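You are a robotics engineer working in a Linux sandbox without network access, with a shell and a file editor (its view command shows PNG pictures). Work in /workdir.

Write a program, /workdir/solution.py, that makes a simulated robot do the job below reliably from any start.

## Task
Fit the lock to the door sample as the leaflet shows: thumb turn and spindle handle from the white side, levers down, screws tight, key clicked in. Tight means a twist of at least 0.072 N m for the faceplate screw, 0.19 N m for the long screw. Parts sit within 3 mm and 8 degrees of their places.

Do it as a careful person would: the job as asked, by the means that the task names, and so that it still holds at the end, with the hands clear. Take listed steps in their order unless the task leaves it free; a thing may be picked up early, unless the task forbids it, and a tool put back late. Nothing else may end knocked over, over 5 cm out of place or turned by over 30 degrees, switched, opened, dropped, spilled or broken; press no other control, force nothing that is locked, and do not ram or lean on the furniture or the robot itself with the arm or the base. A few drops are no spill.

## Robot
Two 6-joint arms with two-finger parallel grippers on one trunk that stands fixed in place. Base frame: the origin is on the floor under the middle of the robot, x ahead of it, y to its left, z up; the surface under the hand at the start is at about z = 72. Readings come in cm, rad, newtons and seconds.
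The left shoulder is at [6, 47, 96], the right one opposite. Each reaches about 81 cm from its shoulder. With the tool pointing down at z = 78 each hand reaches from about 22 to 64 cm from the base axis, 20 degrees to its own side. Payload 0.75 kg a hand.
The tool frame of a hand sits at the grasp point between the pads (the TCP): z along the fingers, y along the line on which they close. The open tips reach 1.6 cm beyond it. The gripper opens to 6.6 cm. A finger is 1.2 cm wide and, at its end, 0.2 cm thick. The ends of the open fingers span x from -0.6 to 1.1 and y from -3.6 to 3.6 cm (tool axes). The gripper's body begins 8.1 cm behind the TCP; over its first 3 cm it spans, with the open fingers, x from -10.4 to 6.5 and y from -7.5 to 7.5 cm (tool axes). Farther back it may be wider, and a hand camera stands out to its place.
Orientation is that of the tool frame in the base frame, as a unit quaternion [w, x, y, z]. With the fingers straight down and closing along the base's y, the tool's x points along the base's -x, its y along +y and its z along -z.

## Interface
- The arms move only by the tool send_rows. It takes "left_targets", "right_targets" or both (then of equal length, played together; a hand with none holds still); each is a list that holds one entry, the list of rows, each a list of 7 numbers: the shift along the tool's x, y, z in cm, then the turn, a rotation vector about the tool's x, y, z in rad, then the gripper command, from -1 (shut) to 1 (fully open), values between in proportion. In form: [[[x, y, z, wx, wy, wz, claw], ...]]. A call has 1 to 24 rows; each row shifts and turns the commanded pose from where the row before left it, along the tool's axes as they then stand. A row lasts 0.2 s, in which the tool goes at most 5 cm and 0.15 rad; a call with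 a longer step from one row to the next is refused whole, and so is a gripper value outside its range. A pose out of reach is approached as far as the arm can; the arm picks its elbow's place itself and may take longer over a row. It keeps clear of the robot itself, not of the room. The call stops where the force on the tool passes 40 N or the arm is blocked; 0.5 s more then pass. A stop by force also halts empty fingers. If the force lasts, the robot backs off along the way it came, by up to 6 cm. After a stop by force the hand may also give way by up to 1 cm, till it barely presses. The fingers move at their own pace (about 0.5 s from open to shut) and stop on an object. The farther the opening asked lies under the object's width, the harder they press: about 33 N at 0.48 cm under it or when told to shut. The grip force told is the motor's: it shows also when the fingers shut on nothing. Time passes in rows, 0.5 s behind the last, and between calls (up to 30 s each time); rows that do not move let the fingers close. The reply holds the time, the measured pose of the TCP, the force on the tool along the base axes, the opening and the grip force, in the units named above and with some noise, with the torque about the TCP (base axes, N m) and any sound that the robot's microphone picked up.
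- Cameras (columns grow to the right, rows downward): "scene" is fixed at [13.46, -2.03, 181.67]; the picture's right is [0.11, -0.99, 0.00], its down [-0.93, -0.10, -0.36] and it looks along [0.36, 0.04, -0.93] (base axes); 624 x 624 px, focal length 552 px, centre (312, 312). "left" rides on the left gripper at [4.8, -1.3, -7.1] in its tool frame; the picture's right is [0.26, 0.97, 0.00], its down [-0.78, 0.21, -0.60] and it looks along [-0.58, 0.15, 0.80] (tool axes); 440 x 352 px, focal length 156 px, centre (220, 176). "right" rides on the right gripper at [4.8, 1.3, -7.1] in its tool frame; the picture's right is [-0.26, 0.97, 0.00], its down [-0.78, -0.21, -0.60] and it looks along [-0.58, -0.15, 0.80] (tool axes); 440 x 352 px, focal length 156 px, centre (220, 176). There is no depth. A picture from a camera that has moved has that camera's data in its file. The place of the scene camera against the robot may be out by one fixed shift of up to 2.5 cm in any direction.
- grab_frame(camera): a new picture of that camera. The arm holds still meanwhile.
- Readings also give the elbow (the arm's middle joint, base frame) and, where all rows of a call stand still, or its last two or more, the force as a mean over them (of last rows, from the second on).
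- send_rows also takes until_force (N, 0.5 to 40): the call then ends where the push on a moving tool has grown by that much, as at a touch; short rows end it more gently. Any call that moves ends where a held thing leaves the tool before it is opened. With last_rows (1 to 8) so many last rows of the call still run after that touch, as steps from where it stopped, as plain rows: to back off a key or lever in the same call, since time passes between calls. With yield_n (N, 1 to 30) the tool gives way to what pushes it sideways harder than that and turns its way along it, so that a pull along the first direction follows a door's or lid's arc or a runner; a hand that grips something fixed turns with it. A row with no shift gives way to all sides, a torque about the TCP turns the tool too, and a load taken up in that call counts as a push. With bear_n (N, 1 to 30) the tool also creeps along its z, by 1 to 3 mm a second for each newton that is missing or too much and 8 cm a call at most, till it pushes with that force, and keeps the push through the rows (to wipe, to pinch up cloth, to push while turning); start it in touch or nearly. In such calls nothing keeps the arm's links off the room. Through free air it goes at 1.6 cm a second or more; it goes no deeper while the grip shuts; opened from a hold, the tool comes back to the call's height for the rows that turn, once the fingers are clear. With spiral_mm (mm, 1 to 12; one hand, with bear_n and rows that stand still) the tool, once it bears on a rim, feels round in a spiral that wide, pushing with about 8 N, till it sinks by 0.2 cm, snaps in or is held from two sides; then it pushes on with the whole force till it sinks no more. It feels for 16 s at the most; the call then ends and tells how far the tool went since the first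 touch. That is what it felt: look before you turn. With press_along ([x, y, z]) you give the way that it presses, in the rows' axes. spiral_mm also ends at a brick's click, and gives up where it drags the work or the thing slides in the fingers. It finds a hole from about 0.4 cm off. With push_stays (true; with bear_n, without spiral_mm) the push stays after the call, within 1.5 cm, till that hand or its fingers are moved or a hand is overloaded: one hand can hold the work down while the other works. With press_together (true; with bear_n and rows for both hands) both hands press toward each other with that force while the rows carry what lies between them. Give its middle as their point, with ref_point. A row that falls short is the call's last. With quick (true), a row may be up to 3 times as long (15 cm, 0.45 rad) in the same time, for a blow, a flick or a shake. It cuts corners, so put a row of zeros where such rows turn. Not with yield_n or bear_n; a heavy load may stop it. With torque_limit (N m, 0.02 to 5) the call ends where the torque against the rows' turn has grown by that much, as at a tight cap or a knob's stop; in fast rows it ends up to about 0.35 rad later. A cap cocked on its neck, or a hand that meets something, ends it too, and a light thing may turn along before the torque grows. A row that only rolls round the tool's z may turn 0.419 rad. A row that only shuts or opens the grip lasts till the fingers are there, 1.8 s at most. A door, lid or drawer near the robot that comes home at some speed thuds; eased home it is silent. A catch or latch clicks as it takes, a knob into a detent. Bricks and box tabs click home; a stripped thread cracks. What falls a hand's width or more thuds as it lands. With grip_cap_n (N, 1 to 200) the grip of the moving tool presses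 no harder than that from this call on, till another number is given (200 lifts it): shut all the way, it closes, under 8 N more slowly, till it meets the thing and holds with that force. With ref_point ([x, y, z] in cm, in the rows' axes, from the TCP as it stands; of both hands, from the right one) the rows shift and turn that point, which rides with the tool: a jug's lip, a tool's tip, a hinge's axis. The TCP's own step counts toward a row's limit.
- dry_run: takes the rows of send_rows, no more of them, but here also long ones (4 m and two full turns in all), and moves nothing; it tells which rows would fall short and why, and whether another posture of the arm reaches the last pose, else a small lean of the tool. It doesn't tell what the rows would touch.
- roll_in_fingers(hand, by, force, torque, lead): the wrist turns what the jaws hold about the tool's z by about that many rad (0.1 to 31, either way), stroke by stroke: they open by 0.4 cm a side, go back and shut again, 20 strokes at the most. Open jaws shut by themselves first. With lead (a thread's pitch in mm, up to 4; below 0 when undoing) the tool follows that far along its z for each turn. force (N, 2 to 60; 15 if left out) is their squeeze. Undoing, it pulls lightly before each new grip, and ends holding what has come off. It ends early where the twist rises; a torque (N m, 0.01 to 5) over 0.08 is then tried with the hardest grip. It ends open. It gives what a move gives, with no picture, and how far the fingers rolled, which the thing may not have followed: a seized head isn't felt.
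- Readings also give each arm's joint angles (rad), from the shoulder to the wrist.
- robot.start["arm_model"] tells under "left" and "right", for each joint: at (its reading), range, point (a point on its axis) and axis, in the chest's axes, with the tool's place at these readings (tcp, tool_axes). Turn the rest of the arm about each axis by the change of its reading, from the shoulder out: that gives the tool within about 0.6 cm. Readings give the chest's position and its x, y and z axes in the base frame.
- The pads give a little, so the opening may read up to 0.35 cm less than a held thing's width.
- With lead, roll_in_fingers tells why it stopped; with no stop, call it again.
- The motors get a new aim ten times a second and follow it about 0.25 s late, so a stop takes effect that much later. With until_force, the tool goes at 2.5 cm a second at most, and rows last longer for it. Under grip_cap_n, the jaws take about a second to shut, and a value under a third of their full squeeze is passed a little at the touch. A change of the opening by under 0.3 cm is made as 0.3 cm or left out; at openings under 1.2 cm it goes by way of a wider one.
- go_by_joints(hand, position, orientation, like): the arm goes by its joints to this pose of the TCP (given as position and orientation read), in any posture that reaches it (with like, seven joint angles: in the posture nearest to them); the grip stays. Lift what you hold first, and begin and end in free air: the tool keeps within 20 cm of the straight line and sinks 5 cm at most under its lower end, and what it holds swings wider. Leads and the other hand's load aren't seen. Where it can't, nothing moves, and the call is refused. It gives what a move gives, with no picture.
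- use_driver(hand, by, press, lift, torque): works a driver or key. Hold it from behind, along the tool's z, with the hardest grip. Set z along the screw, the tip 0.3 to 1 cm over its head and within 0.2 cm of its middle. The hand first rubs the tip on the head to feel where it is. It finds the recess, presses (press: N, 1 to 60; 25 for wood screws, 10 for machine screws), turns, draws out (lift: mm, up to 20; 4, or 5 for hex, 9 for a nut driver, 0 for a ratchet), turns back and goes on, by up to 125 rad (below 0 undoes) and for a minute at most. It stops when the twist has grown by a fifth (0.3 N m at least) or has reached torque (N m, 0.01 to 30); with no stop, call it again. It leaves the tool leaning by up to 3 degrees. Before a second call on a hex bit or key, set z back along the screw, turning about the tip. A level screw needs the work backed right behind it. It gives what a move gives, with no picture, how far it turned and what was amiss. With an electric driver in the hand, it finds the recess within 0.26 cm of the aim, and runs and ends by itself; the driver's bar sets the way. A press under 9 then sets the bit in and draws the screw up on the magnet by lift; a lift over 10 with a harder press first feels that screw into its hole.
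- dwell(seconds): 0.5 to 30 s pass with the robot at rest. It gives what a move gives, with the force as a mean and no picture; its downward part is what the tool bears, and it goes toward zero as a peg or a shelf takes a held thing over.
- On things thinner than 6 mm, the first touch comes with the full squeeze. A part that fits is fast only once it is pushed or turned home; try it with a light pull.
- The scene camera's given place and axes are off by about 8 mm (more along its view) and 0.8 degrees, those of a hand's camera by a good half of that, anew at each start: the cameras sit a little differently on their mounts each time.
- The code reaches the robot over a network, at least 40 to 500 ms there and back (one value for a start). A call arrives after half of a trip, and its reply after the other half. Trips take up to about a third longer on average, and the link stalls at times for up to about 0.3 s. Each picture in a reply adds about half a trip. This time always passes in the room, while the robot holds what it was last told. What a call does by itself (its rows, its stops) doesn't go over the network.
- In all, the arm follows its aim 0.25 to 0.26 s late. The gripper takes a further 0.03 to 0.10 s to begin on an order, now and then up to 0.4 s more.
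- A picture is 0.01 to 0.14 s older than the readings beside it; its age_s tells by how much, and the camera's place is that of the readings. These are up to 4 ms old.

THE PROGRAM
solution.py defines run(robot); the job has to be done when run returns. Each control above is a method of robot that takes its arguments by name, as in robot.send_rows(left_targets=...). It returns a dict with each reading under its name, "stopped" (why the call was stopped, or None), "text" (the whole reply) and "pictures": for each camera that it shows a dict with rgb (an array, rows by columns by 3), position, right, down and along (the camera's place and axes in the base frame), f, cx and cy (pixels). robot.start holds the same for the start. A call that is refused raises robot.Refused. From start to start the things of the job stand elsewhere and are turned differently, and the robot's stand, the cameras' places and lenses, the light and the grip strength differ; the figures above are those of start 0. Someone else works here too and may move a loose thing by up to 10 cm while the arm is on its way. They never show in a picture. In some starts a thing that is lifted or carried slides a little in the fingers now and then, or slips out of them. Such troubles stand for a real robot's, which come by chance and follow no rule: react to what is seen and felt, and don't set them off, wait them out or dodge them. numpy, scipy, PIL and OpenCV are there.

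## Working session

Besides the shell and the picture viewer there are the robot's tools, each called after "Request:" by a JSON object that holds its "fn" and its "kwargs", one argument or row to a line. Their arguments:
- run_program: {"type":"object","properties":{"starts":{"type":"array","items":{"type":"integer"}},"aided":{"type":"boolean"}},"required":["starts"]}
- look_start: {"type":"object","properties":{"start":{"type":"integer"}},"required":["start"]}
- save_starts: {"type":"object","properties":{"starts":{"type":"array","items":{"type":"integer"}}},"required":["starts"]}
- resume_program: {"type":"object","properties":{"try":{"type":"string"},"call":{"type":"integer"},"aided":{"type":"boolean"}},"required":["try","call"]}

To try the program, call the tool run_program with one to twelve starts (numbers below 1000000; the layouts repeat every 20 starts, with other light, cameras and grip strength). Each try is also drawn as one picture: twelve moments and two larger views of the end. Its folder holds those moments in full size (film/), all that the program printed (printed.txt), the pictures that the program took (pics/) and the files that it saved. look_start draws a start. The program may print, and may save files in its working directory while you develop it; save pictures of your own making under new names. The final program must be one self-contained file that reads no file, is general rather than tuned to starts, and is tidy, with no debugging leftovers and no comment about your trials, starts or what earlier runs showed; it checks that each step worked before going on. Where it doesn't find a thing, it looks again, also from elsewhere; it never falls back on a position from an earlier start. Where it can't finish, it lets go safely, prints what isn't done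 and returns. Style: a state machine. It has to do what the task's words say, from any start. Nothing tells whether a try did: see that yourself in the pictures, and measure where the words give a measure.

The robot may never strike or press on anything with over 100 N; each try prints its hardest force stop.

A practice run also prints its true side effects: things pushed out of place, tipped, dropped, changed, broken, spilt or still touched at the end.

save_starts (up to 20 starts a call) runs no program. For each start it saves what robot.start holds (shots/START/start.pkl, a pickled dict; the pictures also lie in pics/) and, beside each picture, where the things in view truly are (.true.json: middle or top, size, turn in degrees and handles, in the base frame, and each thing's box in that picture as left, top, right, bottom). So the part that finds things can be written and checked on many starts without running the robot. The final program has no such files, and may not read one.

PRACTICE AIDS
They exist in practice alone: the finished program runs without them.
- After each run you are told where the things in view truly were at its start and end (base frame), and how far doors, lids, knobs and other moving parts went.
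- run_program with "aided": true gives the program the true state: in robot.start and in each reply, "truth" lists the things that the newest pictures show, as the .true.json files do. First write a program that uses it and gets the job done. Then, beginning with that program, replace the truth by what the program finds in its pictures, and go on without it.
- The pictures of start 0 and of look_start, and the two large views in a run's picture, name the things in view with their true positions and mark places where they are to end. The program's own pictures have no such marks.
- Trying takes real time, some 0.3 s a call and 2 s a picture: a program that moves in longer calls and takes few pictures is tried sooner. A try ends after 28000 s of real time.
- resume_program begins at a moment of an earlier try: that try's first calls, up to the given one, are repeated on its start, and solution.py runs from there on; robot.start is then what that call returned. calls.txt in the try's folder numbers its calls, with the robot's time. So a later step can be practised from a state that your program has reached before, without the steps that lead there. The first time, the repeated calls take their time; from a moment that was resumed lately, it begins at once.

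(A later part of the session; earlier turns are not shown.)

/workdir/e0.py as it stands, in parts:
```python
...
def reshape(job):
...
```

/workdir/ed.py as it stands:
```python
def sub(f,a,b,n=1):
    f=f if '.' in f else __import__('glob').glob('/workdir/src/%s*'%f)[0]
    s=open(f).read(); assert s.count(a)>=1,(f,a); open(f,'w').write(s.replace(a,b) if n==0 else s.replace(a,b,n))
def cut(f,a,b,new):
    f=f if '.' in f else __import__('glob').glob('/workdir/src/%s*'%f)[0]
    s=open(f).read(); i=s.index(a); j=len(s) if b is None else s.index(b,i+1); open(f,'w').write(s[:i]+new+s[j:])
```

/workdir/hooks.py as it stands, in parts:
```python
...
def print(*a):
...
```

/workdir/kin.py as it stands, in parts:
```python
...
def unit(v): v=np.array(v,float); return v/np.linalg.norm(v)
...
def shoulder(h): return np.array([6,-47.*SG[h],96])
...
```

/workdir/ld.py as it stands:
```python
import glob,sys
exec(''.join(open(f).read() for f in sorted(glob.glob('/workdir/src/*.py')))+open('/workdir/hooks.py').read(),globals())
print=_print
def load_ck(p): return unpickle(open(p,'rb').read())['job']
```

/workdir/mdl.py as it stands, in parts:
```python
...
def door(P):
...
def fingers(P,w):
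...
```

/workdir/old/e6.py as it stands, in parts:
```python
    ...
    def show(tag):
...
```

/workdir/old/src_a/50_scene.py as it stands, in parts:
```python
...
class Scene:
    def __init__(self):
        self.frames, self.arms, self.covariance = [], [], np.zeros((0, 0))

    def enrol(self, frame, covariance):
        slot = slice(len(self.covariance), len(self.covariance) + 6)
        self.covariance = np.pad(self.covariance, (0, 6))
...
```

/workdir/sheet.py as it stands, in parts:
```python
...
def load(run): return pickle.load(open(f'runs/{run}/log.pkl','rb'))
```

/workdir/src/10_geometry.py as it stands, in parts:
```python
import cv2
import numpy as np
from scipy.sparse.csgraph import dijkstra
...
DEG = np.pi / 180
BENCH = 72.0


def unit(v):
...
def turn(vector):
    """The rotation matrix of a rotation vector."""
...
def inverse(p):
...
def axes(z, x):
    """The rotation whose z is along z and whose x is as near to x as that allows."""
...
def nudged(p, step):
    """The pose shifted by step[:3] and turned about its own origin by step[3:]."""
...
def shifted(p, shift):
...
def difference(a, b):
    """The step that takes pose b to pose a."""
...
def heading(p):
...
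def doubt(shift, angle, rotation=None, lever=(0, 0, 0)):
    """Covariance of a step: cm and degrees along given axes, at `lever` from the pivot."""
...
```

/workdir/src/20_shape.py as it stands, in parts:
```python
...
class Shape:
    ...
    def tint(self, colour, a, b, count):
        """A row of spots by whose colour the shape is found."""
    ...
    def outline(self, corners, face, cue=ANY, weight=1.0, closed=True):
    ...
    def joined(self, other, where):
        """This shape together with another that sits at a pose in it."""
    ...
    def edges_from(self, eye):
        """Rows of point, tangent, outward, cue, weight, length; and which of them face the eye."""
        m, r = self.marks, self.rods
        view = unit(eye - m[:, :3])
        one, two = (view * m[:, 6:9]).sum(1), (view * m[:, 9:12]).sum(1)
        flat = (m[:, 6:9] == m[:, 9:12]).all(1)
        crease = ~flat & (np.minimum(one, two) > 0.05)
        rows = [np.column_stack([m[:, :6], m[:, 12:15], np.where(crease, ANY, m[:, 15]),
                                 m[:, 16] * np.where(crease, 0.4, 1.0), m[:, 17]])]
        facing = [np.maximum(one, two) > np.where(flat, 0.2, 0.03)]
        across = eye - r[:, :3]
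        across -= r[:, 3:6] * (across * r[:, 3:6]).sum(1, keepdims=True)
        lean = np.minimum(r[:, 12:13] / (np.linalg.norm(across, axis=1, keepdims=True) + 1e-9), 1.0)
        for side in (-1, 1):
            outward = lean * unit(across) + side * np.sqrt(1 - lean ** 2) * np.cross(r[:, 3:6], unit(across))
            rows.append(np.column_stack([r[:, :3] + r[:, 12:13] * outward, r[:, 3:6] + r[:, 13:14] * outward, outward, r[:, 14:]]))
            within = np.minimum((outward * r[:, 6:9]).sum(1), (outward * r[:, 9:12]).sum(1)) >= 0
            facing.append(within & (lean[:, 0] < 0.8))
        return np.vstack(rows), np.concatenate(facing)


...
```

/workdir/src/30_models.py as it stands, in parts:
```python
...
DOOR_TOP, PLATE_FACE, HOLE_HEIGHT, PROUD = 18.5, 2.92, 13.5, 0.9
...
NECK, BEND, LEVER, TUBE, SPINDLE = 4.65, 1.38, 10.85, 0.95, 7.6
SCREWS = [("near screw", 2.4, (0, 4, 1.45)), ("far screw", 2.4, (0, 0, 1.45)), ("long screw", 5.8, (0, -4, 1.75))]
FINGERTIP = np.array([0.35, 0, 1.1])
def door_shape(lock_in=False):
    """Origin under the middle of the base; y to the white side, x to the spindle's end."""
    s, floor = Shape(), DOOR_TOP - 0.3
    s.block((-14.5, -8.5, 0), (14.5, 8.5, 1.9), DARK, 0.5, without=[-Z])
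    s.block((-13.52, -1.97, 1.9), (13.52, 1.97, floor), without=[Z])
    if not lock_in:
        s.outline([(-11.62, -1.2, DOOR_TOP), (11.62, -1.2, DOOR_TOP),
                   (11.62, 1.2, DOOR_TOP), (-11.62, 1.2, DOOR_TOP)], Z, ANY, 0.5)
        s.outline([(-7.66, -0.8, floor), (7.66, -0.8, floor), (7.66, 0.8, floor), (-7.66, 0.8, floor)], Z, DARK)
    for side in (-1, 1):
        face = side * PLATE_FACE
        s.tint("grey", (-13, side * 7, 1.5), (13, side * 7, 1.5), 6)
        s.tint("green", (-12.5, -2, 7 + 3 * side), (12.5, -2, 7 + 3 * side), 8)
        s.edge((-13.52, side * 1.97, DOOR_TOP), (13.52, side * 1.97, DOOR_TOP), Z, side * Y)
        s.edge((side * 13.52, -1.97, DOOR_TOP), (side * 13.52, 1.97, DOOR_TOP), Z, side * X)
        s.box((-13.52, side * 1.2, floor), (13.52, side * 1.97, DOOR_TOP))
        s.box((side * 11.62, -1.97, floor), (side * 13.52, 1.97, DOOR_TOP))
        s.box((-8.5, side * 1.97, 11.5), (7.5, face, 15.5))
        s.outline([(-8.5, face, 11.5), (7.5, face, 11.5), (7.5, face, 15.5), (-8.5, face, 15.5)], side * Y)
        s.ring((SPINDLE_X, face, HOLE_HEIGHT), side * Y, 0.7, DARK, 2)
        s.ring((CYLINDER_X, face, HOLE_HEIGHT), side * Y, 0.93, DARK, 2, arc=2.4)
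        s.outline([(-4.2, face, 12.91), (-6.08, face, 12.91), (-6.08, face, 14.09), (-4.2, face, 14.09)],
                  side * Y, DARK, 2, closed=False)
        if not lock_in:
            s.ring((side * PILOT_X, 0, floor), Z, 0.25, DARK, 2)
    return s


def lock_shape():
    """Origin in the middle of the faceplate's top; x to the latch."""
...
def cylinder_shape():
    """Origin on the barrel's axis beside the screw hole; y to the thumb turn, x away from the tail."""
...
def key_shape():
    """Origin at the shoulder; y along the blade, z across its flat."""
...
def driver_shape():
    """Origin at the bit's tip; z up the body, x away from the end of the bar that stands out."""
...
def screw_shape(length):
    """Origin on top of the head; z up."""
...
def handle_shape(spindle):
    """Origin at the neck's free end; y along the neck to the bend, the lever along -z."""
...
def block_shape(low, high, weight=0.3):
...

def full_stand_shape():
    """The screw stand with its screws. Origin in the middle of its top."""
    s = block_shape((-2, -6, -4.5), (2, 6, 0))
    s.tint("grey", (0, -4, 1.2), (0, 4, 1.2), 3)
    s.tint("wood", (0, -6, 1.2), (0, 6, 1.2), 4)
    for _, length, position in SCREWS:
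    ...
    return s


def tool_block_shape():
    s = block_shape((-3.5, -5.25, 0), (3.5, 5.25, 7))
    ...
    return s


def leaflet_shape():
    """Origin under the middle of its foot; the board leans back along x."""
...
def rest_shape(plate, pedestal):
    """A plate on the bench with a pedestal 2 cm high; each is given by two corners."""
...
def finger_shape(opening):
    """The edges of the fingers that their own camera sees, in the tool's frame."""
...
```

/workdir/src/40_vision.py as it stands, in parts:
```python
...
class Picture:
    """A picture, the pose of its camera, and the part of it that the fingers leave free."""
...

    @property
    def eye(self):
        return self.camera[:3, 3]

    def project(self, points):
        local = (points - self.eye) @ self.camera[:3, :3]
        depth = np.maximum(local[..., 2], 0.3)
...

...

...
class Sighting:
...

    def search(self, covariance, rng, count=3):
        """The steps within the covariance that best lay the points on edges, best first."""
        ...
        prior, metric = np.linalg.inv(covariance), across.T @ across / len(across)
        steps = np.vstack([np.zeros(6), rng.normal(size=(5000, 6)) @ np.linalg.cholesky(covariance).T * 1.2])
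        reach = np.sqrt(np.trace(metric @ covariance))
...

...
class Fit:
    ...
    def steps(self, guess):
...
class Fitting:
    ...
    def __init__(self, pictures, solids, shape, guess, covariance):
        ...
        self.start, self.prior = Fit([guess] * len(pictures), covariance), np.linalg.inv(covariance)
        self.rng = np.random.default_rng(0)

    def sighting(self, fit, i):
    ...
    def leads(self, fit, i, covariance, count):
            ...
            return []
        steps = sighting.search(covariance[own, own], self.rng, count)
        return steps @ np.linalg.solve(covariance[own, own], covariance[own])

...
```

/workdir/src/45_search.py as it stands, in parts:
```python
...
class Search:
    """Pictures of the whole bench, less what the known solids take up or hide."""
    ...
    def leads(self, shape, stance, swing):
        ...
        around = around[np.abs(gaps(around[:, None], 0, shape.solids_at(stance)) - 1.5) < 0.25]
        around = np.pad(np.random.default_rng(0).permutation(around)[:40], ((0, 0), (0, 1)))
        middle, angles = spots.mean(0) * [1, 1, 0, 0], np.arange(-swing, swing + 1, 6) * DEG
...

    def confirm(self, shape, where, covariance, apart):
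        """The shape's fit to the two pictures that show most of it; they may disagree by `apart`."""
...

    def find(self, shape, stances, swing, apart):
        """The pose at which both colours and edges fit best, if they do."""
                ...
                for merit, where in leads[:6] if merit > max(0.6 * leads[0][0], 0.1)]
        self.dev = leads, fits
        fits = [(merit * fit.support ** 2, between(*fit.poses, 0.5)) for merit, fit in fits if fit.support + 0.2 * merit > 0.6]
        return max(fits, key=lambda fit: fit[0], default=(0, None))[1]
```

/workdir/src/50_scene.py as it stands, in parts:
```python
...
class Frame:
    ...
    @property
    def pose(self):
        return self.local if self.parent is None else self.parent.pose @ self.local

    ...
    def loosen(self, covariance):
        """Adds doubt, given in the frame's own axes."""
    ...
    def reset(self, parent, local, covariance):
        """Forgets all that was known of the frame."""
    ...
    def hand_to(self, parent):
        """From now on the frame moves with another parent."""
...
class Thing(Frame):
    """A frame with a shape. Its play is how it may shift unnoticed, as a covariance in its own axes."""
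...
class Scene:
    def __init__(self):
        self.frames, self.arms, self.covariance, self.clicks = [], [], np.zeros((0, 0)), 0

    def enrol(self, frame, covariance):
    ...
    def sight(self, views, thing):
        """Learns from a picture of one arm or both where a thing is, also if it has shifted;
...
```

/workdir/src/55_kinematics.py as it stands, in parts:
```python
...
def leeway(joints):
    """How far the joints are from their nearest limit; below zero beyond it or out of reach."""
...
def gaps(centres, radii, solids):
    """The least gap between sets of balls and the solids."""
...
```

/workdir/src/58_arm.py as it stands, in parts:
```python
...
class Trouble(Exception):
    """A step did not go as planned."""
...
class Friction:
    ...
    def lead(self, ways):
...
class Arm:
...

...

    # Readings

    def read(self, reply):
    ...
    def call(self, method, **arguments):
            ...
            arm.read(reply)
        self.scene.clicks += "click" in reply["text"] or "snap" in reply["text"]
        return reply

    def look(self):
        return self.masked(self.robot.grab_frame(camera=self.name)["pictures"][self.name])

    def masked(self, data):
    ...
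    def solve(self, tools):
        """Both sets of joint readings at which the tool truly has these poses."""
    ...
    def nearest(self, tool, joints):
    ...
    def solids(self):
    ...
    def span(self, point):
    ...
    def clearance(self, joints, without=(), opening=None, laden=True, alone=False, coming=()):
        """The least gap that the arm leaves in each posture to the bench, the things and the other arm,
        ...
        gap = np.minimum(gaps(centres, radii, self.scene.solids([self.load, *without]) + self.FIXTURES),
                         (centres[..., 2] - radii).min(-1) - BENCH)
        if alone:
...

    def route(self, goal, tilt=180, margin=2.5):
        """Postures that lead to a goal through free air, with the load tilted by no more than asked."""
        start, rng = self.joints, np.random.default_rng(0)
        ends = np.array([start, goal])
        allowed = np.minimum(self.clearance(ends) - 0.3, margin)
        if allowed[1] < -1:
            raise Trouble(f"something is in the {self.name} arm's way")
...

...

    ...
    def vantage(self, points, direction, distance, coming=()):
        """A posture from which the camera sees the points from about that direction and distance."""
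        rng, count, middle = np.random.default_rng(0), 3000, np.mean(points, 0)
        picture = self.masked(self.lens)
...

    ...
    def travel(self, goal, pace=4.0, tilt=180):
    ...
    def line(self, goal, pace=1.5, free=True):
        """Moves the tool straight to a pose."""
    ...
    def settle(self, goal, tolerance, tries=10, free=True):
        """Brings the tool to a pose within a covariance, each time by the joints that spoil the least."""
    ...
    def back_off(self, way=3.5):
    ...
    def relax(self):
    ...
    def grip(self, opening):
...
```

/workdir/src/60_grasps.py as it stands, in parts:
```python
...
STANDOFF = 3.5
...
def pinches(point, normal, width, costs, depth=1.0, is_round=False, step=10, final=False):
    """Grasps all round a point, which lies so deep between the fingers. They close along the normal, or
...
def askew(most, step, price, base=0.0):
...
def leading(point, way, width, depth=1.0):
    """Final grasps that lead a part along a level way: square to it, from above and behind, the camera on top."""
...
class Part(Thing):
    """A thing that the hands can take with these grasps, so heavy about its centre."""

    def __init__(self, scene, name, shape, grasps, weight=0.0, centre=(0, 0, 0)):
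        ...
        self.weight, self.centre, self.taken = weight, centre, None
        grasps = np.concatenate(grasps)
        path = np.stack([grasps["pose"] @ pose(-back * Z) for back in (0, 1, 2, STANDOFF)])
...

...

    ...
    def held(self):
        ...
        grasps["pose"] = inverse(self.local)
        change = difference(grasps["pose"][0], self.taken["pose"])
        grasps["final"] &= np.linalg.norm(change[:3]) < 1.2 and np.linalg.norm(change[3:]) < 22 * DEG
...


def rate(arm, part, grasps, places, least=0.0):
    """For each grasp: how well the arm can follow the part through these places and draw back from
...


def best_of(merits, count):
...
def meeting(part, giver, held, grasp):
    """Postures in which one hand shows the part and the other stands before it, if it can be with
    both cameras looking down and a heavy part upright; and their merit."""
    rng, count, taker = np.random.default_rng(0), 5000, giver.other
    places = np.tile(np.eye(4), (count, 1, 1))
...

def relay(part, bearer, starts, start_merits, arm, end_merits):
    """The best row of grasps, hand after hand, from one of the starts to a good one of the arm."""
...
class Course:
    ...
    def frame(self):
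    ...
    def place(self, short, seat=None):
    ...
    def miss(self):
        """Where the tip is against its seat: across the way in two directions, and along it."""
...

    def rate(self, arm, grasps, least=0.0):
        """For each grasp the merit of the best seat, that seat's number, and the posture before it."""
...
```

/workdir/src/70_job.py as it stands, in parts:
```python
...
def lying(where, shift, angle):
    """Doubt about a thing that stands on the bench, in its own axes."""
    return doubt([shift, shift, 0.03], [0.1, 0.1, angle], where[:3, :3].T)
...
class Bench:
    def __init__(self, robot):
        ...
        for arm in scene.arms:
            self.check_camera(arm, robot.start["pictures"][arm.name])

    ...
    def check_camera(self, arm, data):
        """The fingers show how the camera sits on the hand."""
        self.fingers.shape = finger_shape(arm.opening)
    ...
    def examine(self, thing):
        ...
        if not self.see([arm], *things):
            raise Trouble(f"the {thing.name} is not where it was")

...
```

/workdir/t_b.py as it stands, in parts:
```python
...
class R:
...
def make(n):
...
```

```bash
cd /workdir && grep -h UNSEEN runs/076*/full.txt runs/071*/full.txt | awk '{print $3,$4,$5,$6}' | sed 's/\[.*//' | sort | awk '{k=$2; a[k]=a[k]" "$1":"$NF} END{for(k in a) print k, substr(a[k],1,400)}'; cat > t_a.py <<'EOF'
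from t_b import *
import collections
S=collections.defaultdict(list)
for f in glob.glob('runs/076*/fits.pkl'):
    for d in pickle.load(open(f,'rb')): S[d['name']].append(d['support'])
for k,v in S.items(): print(k,len(v),np.percentile(v,[0,5,25,50,90]))
b=make(0)
for x,y,lean,yaw in [(31, 18, 0.02, 0.5), (34, 41, 0.02, 0.1), (57, 35, 0.17, 0.1), (57, 17, 0.17, 0.0),(55, 19, 0.2, 0.1)]:
    q=b.left.nearest(pose((x,y,103),turn(-Z*yaw)@axes((lean,0,-1),-X)),np.array([0.3, 0.3, 1.3, 0, 1.5, 0.3])); print(q,leeway(q))
for n in range(20): s=R(n).start; print(s['left_position'],end=' ')
EOF
python3 t_a.py; grep -h -i "snap\|click" runs/076_start46/full.txt | cut -c1-200 | head -20
```

```text
spindle  lr:0.45/153 lr:0.47/205 r:0.00/0
near  rl:0.28/57 rl:0.31/55 rl:0.31/57 rl:0.32/52 rl:0.32/57 rl:0.34/58 rl:0.35/55 rl:0.35/56 rl:0.37/56 rl:0.44/59
long  rl:0.49/71
cylinder  lr:0.34/61 lr:0.36/87 lr:0.38/64 lr:0.43/92 lr:0.44/59 lr:0.46/84 lr:0.50/58 lr:0.50/73 rl:0.27/24
fingers 12 [0.84 0.86 0.89 0.89 0.91]
door sample 421 [0.69 0.76 0.8  0.83 0.86]
lock 232 [0.73 0.74 0.79 0.82 0.87]
screw stand 16 [0.62 0.63 0.69 0.7  0.78]
near screw 114 [0.28 0.31 0.62 0.69 0.82]
far screw 94 [0.56 0.61 0.66 0.74 0.82]
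driver 186 [0.59 0.69 0.74 0.78 0.86]
tool block 18 [0.69 0.69 0.74 0.78 0.83]
cylinder 108 [0.27 0.36 0.6  0.63 0.66]
long screw 60 [0.49 0.66 0.7  0.76 0.85]
spindle handle 91 [0.   0.52 0.73 0.77 0.84]
socket handle 23 [0.59 0.6  0.7  0.79 0.9 ]
key 24 [0.7  0.79 0.8  0.81 0.86]
[ 0.86  0.07  1.59 -0.01  1.47  0.36] 0.432911117907238
[ 0.21 -0.25  1.94 -0.    1.43  0.11] 0.4686576508746967
[ 0.24  0.48  0.99 -0.02  1.5   0.14] 0.3994855123424792
[0.56  nan  nan  nan  nan  nan] -1.0
[ 0.55  0.69  0.63 -0.09  1.64  0.44] 0.2595849683970075
[32.5, 13.85, 102.65] [27.76, 7.97, 106.25] [31.32, 16.39, 110.12] [30.93, 17.01, 111.47] [33.25, 11.7, 99.12] [32.15, 14.61, 101.42] [38.25, 27.6, 105.18] [27.94, 7.26, 106.71] [27.46, 8.98, 107.63] [26.77, 10.97, 107.36] [31.15, 16.73, 105.85] [32.42, 13.95, 99.13] [31.2, 16.53, 109.02] [27.62, 8.37, 107.69] [37.56, 24.36, 104.78] [26.68, 11.12, 108.63] [26.27, 12.03, 108.13] [26.04, 12.48, 109.39] [33.84, 9.66, 99.05] [26.38, 11.93, 107.35]   [237] heard: click
  [268] heard: click
  [430] heard: click
  [625] heard: snap
  [710] heard: snap
```

```bash
cd /workdir && python3 - <<'EOF'
from ed import *
sub('10','import cv2\n','''"""Fits a mortise lock to a door sample with two arms.

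The hand cameras fit edge models of the things, from which one Kalman filter learns both where the
things are and how far the arms' readings are off. A state machine, at the end of the file, goes
through the steps of the leaflet; each step checks its result, and trouble leads to a new attempt.
"""
from contextlib import suppress
from enum import Enum

import cv2
''')
sub('10','BENCH = 72.0\n','BENCH = 72.0\nRANDOM = np.random.default_rng(0)\n')
sub('10','def pose(','''def flat(v):
    return np.multiply(v, [1, 1, 0])


def pose(''')
sub('20','flat = (m','level = (m'); sub('20','~flat &','~level &'); sub('20','np.where(flat,','np.where(level,')
sub('30','''DOOR_TOP - 0.3
''','''DOOR_TOP - 0.3
    s.LEAST = 0.58
''')
cut('30','def full_stand_shape','def tool_block_shape','''def stand_shape(screws=()):
    """Origin in the middle of its top; with the screws that are given."""
    s = block_shape((-2, -6, -4.5), (2, 6, 0))
    s.tint("wood", (0, -6, 1.2), (0, 6, 1.2), 4)
    for screw in screws:
        head = (*screw.local[:2, 3], 1.2)
        s.tint("grey", head, head, 1)
        s = s.joined(screw.shape, screw.local)
    return s


''')
sub('40','def search(self, covariance, rng, count=3)','def search(self, covariance, count)'); sub('40','rng.normal','RANDOM.normal',0)
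sub('40','        self.rng = np.random.default_rng(0)\n',''); sub('40',', self.rng, count',', count')
sub('45','np.random.default_rng(0)','RANDOM'); sub('45','        self.dev = leads, fits\n','')
sub('50','''        self.frames, self.arms, self.covariance, self.clicks = [], [], np.zeros((0, 0)), 0
''','''        self.frames, self.arms, self.covariance = [], [], np.zeros((0, 0))
        self.clicks = 0             # how many have been heard
        self.floor = BENCH + 23     # the arms stay above it; it is lowered once all things are found
''')
sub('58','''        self.scene.clicks += "click" in reply["text"] or "snap" in reply["text"]
        return reply
''','''        return self.listen(reply)

    def listen(self, reply):
        self.scene.clicks += "click" in reply["text"] or "snap" in reply["text"]
        return reply
''')
sub('58','self.masked(self.robot.grab_frame(camera=self.name)[','self.masked(self.listen(self.robot.grab_frame(camera=self.name))[')
sub('58','.min(-1) - BENCH)','.min(-1) - self.scene.floor)')
sub('58','''        start, rng = self.joints, np.random.default_rng(0)
''','''        start = self.joints
''')
sub('58','if allowed[1] < -1:','if leeway(goal) < -0.1 or allowed[1] < -1:')
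sub('58','rng, count, middle = np.random.default_rng(0), 3000,','count, middle = 3000,'); sub('58','rng.','RANDOM.',0)
sub('60','rng, count, taker = np.random.default_rng(0), 5000,','count, taker = 5000,'); sub('60','rng.','RANDOM.',0)
cut('60','    """A thing that the hands can take','        grasps = np.concatenate(grasps)','''    """A thing that the hands can take with these grasps. It is so heavy about its centre, and may lie
    on the bench in these stances."""

    def __init__(self, scene, name, shape, grasps, stances, weight=0.0, centre=(0, 0, 0)):
        super().__init__(scene, name, shape)
        self.stances, self.weight, self.centre, self.taken = stances, weight, centre, None
''')
cut('60','        change = difference(grasps["pose"][0]','def rate(','''        grasps["final"] = self.grasps["final"][self.like(grasps[0], 22)].any()
        return grasps

    def like(self, grasp, angle):
        """Which of the part's grasps lie near to this one."""
        change = inverse(grasp["pose"]) @ self.grasps["pose"]
        return ((np.linalg.norm(change[:, :3, 3], axis=1) < 1.2)
                & (np.trace(change, axis1=1, axis2=2) > 2 + 2 * np.cos(angle * DEG)))


''')
sub('60','''    def rate(self, arm, grasps, least''','''    @property
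    def engaged(self):
        """Whether the tip is in the hole."""
        return self.part.known and np.linalg.norm(self.miss()[:2]) < 0.7 and -1.5 < self.short < self.entry - 0.3

    def rate(self, arm, grasps, least''')
EOF
rm src/70_job.py; cat > src/70_bench.py <<'EOF'


# ----------------------------------------------------------------------------
# The things on the bench, and how they are found.
# ----------------------------------------------------------------------------

HAND_DOWN = np.array([0.3, 0.3, 1.3, 0, 1.5, 0.3])
LOOKOUTS = np.array([(33, 20, 0.05, 0.4), (36, 39, 0.05, 0.1), (54, 36, 0.2, 0.1),      # x, y, lean, turn inward
                     (52, 21, 0.22, 0.1), (43, 27, 0.15, 0.1)])


def lying(where, shift, angle):
    """Doubt about a thing that stands on the bench, in its own axes."""
    return doubt([shift, shift, 0.03], [0.1, 0.1, angle], where[:3, :3].T)


def spun(where, count=18):
    return [where @ pose(rotation=turn(Z * 2 * np.pi * i / count)) for i in range(count)]


def tipped(height, axis, *angles):
    return [pose(height * Z, turn(axis * angle * DEG)) for angle in angles]


def upright(where):
    """The pose on the bench under a pose, with its heading."""
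    return pose(flat(where[:3, 3]) + BENCH * Z, turn(Z * heading(where)))


class Bench:
    def __init__(self, robot):
        self.robot, self.scene, self.pictures = robot, Scene(), []
        scene = self.scene
        self.left, self.right = Arm(robot, scene, "left"), Arm(robot, scene, "right")

        grasps = [pinches((x, 0, DOOR_TOP - 1.6), Y, 3.94, {0: 0}) for x in (-10, -6, -3, 0, 3)]
        self.door = Part(scene, "door sample", door_shape(), grasps, [])

        grasps = [pinches((-0.385, 0, 1.15), X, 3.53, askew(16, 8, 0.2), 0.9, step=5, final=True)]
        self.lock = Part(scene, "lock", lock_shape(), grasps, tipped(1.1, X, -86.4, 86.4), 4.0, (0, 0, -3))

        grasps = [leading((0, 4.8, 0), -Y, 3.1), pinches((0, 4.8, 0), X, 3.1, askew(36, 12, 0.15, 1)),
                  *(pinches((-0.84, y, 0), X, 3.2, askew(42, 14, 0.1, 0.5), 0.8, step=15) for y in (-1.9, 1.7))]
        self.cylinder = Part(scene, "cylinder", cylinder_shape(), grasps, tipped(1.0, Y, -14, 194), 1.0)

        grasps = [leading((0, -1.8, 0), Y, 2.55), pinches((0, -1.8, 0), X, 2.55, askew(24, 12, 0.15, 0.5)),
                  pinches((0, -1.8, 0), X, 2.55, askew(24, 24, 0.15, 3), 1.35),
                  pinches((0, -0.15, 0), Y, 5.4, askew(20, 10, 0.15, 2), 0.9),
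                  *(pinches((0, y, 0), Z, 0.22, {0: 0.5}, 1.1, step=15) for y in (0.9, 1.6))]
        self.key = Part(scene, "key", key_shape(), grasps, tipped(0.38, Y, 0))

        tilts = {0: 0.5, -10: 0, -16: 0.5, -22: 1}
        grasps = np.concatenate([pinches((0, 0, z), Z, 4.3, tilts, 0.9, True, 9) for z in (13.8, 15.5, 17.5)])
        poses = grasps["pose"]
        grasps["cost"] += 0.2 * poses[:, 2, 3] + 5 * np.abs(poses[:, :2, 1]).min(1)
        grasps["final"] = poses[:, 2, 0] > 0
        self.driver = Part(scene, "driver", driver_shape(), [grasps], spun(*tipped(2.1, Y, 90), 4), 3.0, (0, 0, 15))

        tilts = {0: 2, -15: 1, -30: 0, -38: 0.4, -46: 0.8}
        grasps = pinches((0, 0, -0.1), Z, 0.8, tilts, 1.25, True, 15, final=True)
        grasps["cost"] += 1.5 * (grasps["pose"][:, 2, 0] > 0)
        self.screws = [Part(scene, name, screw_shape(length), [grasps], tipped(0.41, Y, 87)) for name, length, _ in SCREWS]

        grasps = [leading((0, NECK - BEND, -BEND), -Y, 1.65, 1.6),
                  *(pinches((0, NECK, z), Z, 1.7, askew(30, 15, 0.04, cost + depth), depth, True, 15)
                    for z, cost in ((-2.6, 0), (-5.5, 0.3), (-8.5, 1)) for depth in (0.4, 0.95))]
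        stances = tipped(TUBE, Y, -90, 90)
        self.spindle = Part(scene, "spindle handle", handle_shape(True), grasps, stances, 1.5, (0, 2.8, -3.5))
        self.socket = Part(scene, "socket handle", handle_shape(False), grasps, stances, 1.3, (0, 4, -4))

        self.stand = Thing(scene, "screw stand", stand_shape())
        for screw, (_, _, position) in zip(self.screws, SCREWS):
            screw.reset(self.stand, pose(position), doubt(0.02, [0.5, 0.5, 0]))
        self.leaflet = Thing(scene, "leaflet", leaflet_shape())
        self.block = Thing(scene, "tool block", tool_block_shape())
        self.rests = {
            self.lock: (Thing(scene, "holder", block_shape((-5, -3, 0), (5, 3, 4))), 8.3),
            self.cylinder: (Thing(scene, "rest", rest_shape([(-3.5, -3.7), (2.5, 4.3)], [(-2.5, -2.2), (-0.8, 2.2)])), 2.5),
            self.key: (Thing(scene, "rest", rest_shape([(-2, -2.7), (2, 2.3)], [(-0.8, -2.6), (0.8, -0.5)])), 2.4),
            self.driver: (self.block, 0.6)}
        self.fingers = Thing(scene, "fingers", Shape())
        for arm in scene.arms:
            self.check_camera(arm, robot.start["pictures"][arm.name])

    @property
    def free_arms(self):
        return [arm for arm in self.scene.arms if arm.load is None]

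    def check_camera(self, arm, data):
        """The fingers show how the camera sits on the hand."""
        self.fingers.shape = finger_shape(arm.opening)
        self.fingers.reset(arm.tool, np.eye(4), doubt(0.005, 0.02))
        self.scene.sight({arm: Picture(data, arm.camera.pose)}, self.fingers)

    def see(self, arms, *things):
        """Takes a picture with each of the arms; returns those of the things that they show."""
        views = {arm: arm.look() for arm in arms}
        return [thing for thing in things if self.scene.sight(views, thing)]

    @staticmethod
    def watch(arm, points, direction, distance, coming=()):
        arm.travel(arm.vantage(np.asarray(points), direction, distance, coming))

    @staticmethod
    def park(arm):
        arm.travel(arm.nearest(pose((34, -40 * arm.sense, 108), axes(-Z, -X)), HAND_DOWN))

    def survey(self):
        """The free arms take pictures of the whole bench, each time from slightly other places."""
        self.pictures = []
        for arm in self.free_arms:
            arm.grip(6.6)
            for x, y, lean, inward in LOOKOUTS + RANDOM.uniform(-1, 1, LOOKOUTS.shape) * (2, 2, 0.02, 0.1):
                rotation = turn(Z * inward * arm.sense) @ axes((lean, 0, -1), -X)
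                with suppress(Trouble):
                    arm.travel(arm.nearest(pose((x, -y * arm.sense, 103), rotation), HAND_DOWN))
                    picture = arm.look()
                    if self.door.known and self.scene.sight({arm: picture}, self.door):
                        picture.camera = arm.camera.pose
                    self.pictures.append(picture)
            self.park(arm)

    def note(self, thing, where, shift, angle):
        """Takes a thing to stand at a pose, as measured against the door; and with it what it rests on or bears."""
        anchor = None if thing is self.door else self.door
        thing.reset(anchor, where if anchor is None else inverse(anchor.pose) @ where, lying(where, shift, angle))
        thing.hand_to(None)
        thing.known, thing.play = True, lying(where, 0.4, 1.5) if anchor is None else lying(where, 1, 5)
        if thing in self.rests and where[2, 2] > 0.99 and abs(where[2, 3] - BENCH - self.rests[thing][1]) < 0.2:
            rest, height = self.rests[thing]
            rest.reset(thing, pose(-height * Z), lying(np.eye(4), 0.1, 1))
            rest.known = True
        elif thing in (self.lock, self.cylinder, *self.screws):
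            thing.loosen(doubt(0.1, 4))
        if thing is self.driver:
            thing.loosen(doubt(0, [0.8, 0.8, 0], lever=-4 * Z))
        for screw in self.screws:
            screw.known |= screw.parent is thing

    def guises(self, thing):
        """The ways in which a thing may be met with: shape, stances, and by how many degrees it may be turned."""
        level, swing = pose(rotation=turn(Z * heading(thing.pose))), 30 if thing.known else 60
        if thing is self.stand:
            return [(stand_shape([screw for screw in self.screws if screw.parent is thing]), [shifted(level, 4.5 * Z)], swing)]
        if thing in (self.door, self.leaflet):
            return [(thing.shape, [level], 30)]
        guises = [(thing.shape, thing.stances, 180)]
        if thing in self.rests:
            rest, height = self.rests[thing]
            shape = thing.shape.joined(rest.shape, pose(-height * Z)) if thing is self.driver else thing.shape
            guises.append((shape, [pose(height * Z)], 180))
        return guises[-1:] if thing.taken is None and not thing.known else guises

    def locate(self, thing, anew=True):
        """Finds a thing anywhere on the bench, in new pictures or first in the last ones."""
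        guises, thing.known = self.guises(thing), False
        borne = [frame for frame in self.scene.frames if frame.parent is thing]
        apart = doubt(1.5, 3) if self.scene.floor > BENCH and thing is self.door else doubt(0.25, 0.7)
        for again in (anew, True):
            if again:
                self.survey()
            where = Search(self.pictures, self.scene.solids(borne)).find(guises, apart)
            if where is not None:
                return self.note(thing, where, 1.5 if thing is self.door else 0.5, 3)
        raise Trouble(f"the {thing.name} is nowhere to be seen")

    def inspect(self, thing):
        """Has a close look at a thing from the side of the nearer arm; tells whether it is there."""
        things = [thing.parent, thing] if thing.parent in (self.stand, self.door) else [thing]
        points = (self.stand if thing.parent is self.stand else thing).outline()
        arm = min(self.free_arms, key=lambda arm: arm.span(points.mean(0)))
        toward = unit(flat(points.mean(0) - arm.shoulder[:3, 3]))
        self.watch(arm, points, toward - (0.5 if points[:, 2].max() > BENCH + 12 else 1.3) * Z,
                   7 + 0.5 * np.ptp(points, axis=0).max())
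        return thing in self.see([arm], *things)

    def examine(self, thing):
        """Makes sure where a thing is."""
        if not (thing.known and (self.inspect(thing) or self.inspect(thing))):
            if thing.parent is not self.door:
                self.locate(self.stand if thing.parent is self.stand else thing)
            if not self.inspect(thing):
                thing.hand_to(None)
                raise Trouble(f"the {thing.name} is not where it was")

    def gauge_door(self, low=False):
        """The free arms look at the door from their side, which also shows them their own errors."""
        for arm in self.free_arms:
            points = place(self.door.pose, [(x, y, z) for x in (-12, 0, 12) for y in (-2, 2) for z in (12, DOOR_TOP)])
            self.watch(arm, points, (0.1, 0.9 * arm.sense, -0.3) if low else (0.3, 0.6 * arm.sense, -0.7), 20 if low else 24)
            seen = self.see([arm], self.door)
            self.park(arm)
            if not seen:
                return False
        return True

    def find_door(self):
        if not (self.door.known and self.gauge_door()):
            self.locate(self.door)
            if not self.gauge_door():
                raise Trouble("the door sample is not where it seemed")

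    def find_things(self):
        """Tall things come first, as they hide others."""
        self.survey()
        for thing in (self.leaflet, self.driver, self.lock, self.cylinder, self.key, self.spindle, self.socket, self.stand):
            if not thing.known:
                self.locate(thing, anew=False)
        self.scene.floor = BENCH
        self.gauge_door(low=True)
EOF
cat > src/75_hands.py <<'EOF'


# ----------------------------------------------------------------------------
# Taking, handing over and letting go.
# ----------------------------------------------------------------------------

class Handling(Bench):
    course = None       # that of the part that was fetched last

    def clasp(self, arm, part, grasp, standoff):
        """Goes to the standoff, looks, closes in and shuts the fingers on a part. A grasp that fails
        stays dearer, so that the next attempt differs."""
        giver, alike, seated = part.bearer, part.like(grasp, 15), part.parent is self.door
        part.grasps["cost"][alike] += 1
        arm.grip(grasp["opening"])
        arm.travel(standoff)
        for back in (1.8, 0.0):
            if not self.see([arm] if giver is None else [arm, giver], *[self.door] * seated, part):
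                raise Trouble(f"the {part.name} is not where it was")
            if np.linalg.norm(difference(part.pose @ grasp["pose"] @ pose((-back - 1.8) * Z), arm.tool.pose)[:3]) > 2:
                raise Trouble(f"the {part.name} has moved")
            arm.line(part.pose @ grasp["pose"] @ pose(-back * Z))
        arm.settle(part.pose @ grasp["pose"], doubt(0.12, 1.5), tries=4)
        if not -min(0.5, 0.6 * grasp["width"]) < arm.grip(0) - grasp["width"] < 0.6:
            raise Trouble(f"the fingers missed the {part.name}")
        part.grasps["cost"][alike] -= 1

    def brace(self, arm, part, point):
        """Grips a part where it stands, in line with a point, to hold it against the other hand."""
        merits, joints = rate(arm, part, part.grasps, [part.pose])
        merits -= 0.4 * np.linalg.norm(np.cross(place(part.pose, part.grasps["pose"][:, :3, 3]) - point, Y), axis=1)
        for choice in best_of(merits, 60):
            grasp = part.grasps[choice]
            if arm.clearance(joints[choice], [part], grasp["opening"]).min() > 0.5:
                self.clasp(arm, part, grasp, joints[choice, -1])
                arm.backing = arm.tool.pose
                return
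        raise Trouble(f"the {arm.name} hand finds no hold on the {part.name}")

    @staticmethod
    def withdraw(arm):
        """Takes a hand that bears nothing away from what it touches."""
        arm.backing = None
        arm.relax()
        if arm.claw == -1:
            arm.grip(arm.opening + 1.5)
        arm.back_off()

    def take(self, arm, part, grasp, standoff):
        """Takes a part from where it is, be it in the other hand."""
        giver = part.bearer
        self.clasp(arm, part, grasp, standoff)
        if part in self.rests and self.rests[part][0].parent is part:
            self.rests[part][0].hand_to(None)
        part.hand_to(arm.tool)
        arm.load, hand = part, inverse(part.local)
        lever = -place(hand, FINGERTIP)
        part.loosen(doubt([0.06, 0.12, 0.06], 3, hand[:3, :3], lever))
        part.play = doubt([0.3, 0.05, 0.3], [6, 8, 6], hand[:3, :3], lever)
        given, part.taken = part.taken, grasp.copy()
        if giver is not None:
            giver.load = None
            giver.grip(given["opening"])
            giver.back_off()

    def check_hold(self, arm, eyes=(), marks=()):
        """Sees where the marks are, and how the load lies in the hand now."""
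        part = arm.load
        seen = self.see([arm, *eyes], *marks, part) if arm.holds else []
        if part not in seen:
            raise Trouble(f"the {part.name} has slipped")
        if marks and marks[0] not in seen:
            raise Trouble(f"the {marks[0].name} is not where it was")

    def regain(self, arm):
        """Looks for the load in the fingers, however it has swung there; tells whether it is found."""
        part, eye, options = arm.load, arm.other, []
        with suppress(Trouble):
            self.watch(eye, part.outline(), unit(part.pose[:3, 3] - eye.shoulder[:3, 3]) - 0.4 * Z, 18)
        views, local = {arm: arm.look(), eye: eye.look()}, part.local
        for angle in range(-90, 91, 15):
            part.reset(arm.tool, pose(FINGERTIP, turn(Y * angle * DEG)) @ pose(-FINGERTIP) @ local, 3 * part.play)
            fit = self.scene.fit(views, part)[0]
            options.append((fit.support * fit.extent / (fit.extent + 5) - 0.001 * abs(angle), part.local))
        part.local = max(options, key=lambda option: option[0])[1]
        part.taken["width"] = arm.opening
        return self.scene.sight(views, part)

    @staticmethod
    def let_go(arm, parent=None):
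        part = arm.load
        arm.relax()
        part.hand_to(parent)
        part.play, arm.load = None, None
        arm.grip(part.taken["opening"])
        arm.back_off()

    def lay_down(self, arm):
        """Lays the load on a free spot of the bench, as low as it can be brought."""
        part, count = arm.load, 3000
        tools, balls = np.tile(np.eye(4), (count, 1, 1)), part.shape.balls(part.local)
        tools[:, :3, :3] = Rotation.from_quat(RANDOM.normal(size=(count, 4))).as_matrix()
        tools[:, 2, 3] = BENCH + 0.1 - (place(tools, balls[:, :3])[..., 2] - balls[:, 3]).min(1)
        tools[:, :2, 3] = RANDOM.uniform((44, 15), (62, 42), (count, 2)) * [1, -arm.sense]
        joints = arm.solve(np.stack([pose(4 * Z) @ tools, tools, tools @ pose(-STANDOFF * Z)], 1))
        merits = np.where(leeway(joints).min(-1) > 0.1, -place(tools, balls[:, :3])[..., 2].mean(1), -np.inf)
        for choice in best_of(merits.ravel(), 400):
            tool, way = tools[choice % count], joints[divmod(choice, count)]
            if gaps(place(tool, balls[:, :3]), balls[:, 3], self.scene.solids([part])) > 3 \
                    and arm.clearance(way, opening=part.taken["opening"], laden=False).min() > 0.2:
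                arm.travel(way[0], pace=3)
                arm.line(tool, free=False)
                self.let_go(arm)
                part.known = False
                return
        raise Trouble(f"there is no room to lay the {part.name} down")

    @staticmethod
    def first_grasp(part, arm, end_merits, lift):
        """How to take a part up: if it can be with a grasp that suits its end, else with one that leads there."""
        places = [shifted(part.pose, lift * Z), part.pose]
        for least in (0, -0.4):
            rated = {hand: rate(hand, part, part.grasps, places, least) for hand in (arm, arm.other)}
            for choice in best_of(rated[arm][0] + end_merits, 1):
                return arm, part, part.grasps[choice], rated[arm][1][choice, -1]
            for hand in (arm.other, arm) if lift else ():
                row = relay(part, hand, part.grasps, rated[hand][0], arm, end_merits)
                if row is not None:
                    return hand, part, row[0], rated[hand][1][part.grasps == row[0]][0, -1]
        raise Trouble(f"the hands find no way to take the {part.name}")

    def pick(self, part, arm, end_merits, lift):
        self.take(*self.first_grasp(part, arm, end_merits, lift))
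        hand = part.bearer
        hand.line(shifted(hand.tool.pose, lift * Z), free=False)
        self.check_hold(hand)

    def hand_over(self, part, arm, end_merits):
        giver = part.bearer
        row = relay(part, giver, part.held, np.zeros(1), arm, end_merits)
        _, showing, standoff = meeting(part, giver, *row[:2]) if row else (0, None, None)
        self.park(giver.other)
        if showing is None:
            self.lay_down(giver)
            raise Trouble(f"the hands find no way to turn the {part.name} round")
        giver.travel(showing, pace=3)
        self.take(giver.other, part, row[1], standoff)
        self.check_hold(giver.other, [giver])

    def fetch(self, arm, course, lift, tilt=180):
        """Gets the part into the arm's hand and, unless it is in its hole already, brings it before that."""
        part, self.course = course.part, course
        if part.bearer is None:
            self.examine(part)
        end_merits = course.rate(arm, part.grasps)[0]
        if part.bearer is None:
            self.pick(part, arm, end_merits, 0 if course.engaged else lift)
        for _ in range(5):
            merit, seat, posture = course.rate(arm, part.held, least=-0.2)
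            course.seat = course.seats[seat[0]]
            if course.engaged:
                course.seat = min(course.seats, key=lambda seat: np.linalg.norm(difference(course.place(0, seat), part.pose)))
                return
            if part.bearer is arm and np.isfinite(merit[0]):
                self.park(arm.other)
                arm.travel(posture[0], pace=3, tilt=tilt)
                return
            self.hand_over(part, arm, end_merits)
        raise Trouble(f"the {part.name} does not come to lie right in the hand")
EOF
python3 - <<'EOF'
from ed import *
import os; os.chdir('/workdir')
cut('45','    def find(',None,'''    def find(self, guises, apart):
        """The pose at which both colours and edges of one of the guises fit best, if they do."""
        leads = [(merit, where, shape) for shape, stances, swing in guises if len(self.pictures) > 1
                 for stance in stances for merit, where in self.leads(shape, stance, swing)]
        leads.sort(key=lambda lead: -lead[0])
        best, found = 0, None
        for merit, where, shape in leads[:6 * len(guises)]:
            if merit < max(0.5 * leads[0][0], 0.1, best / 0.8):
                break
            size = 0.3 + 0.03 * np.ptp(shape.spots[:, :3], axis=0).max()
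            fit = self.confirm(shape, where, doubt([size, size, 0.05], [1, 1, 6]), apart)
            if fit.support + 0.2 * merit > 0.6 and merit * fit.support ** 2 > best:
                step = fit.steps(where).reshape(2, 6).mean(0)
                best, found = merit * fit.support ** 2, nudged(where, step * [1, 1, 0, 0, 0, 1])
        return found
''')
sub('58','''    # Readings
''','''    @property
    def holds(self):
        return self.opening > max(self.load.taken["width"] - 0.6, 0.08)

    # Readings
''')
EOF
```

```text
(no output)
```

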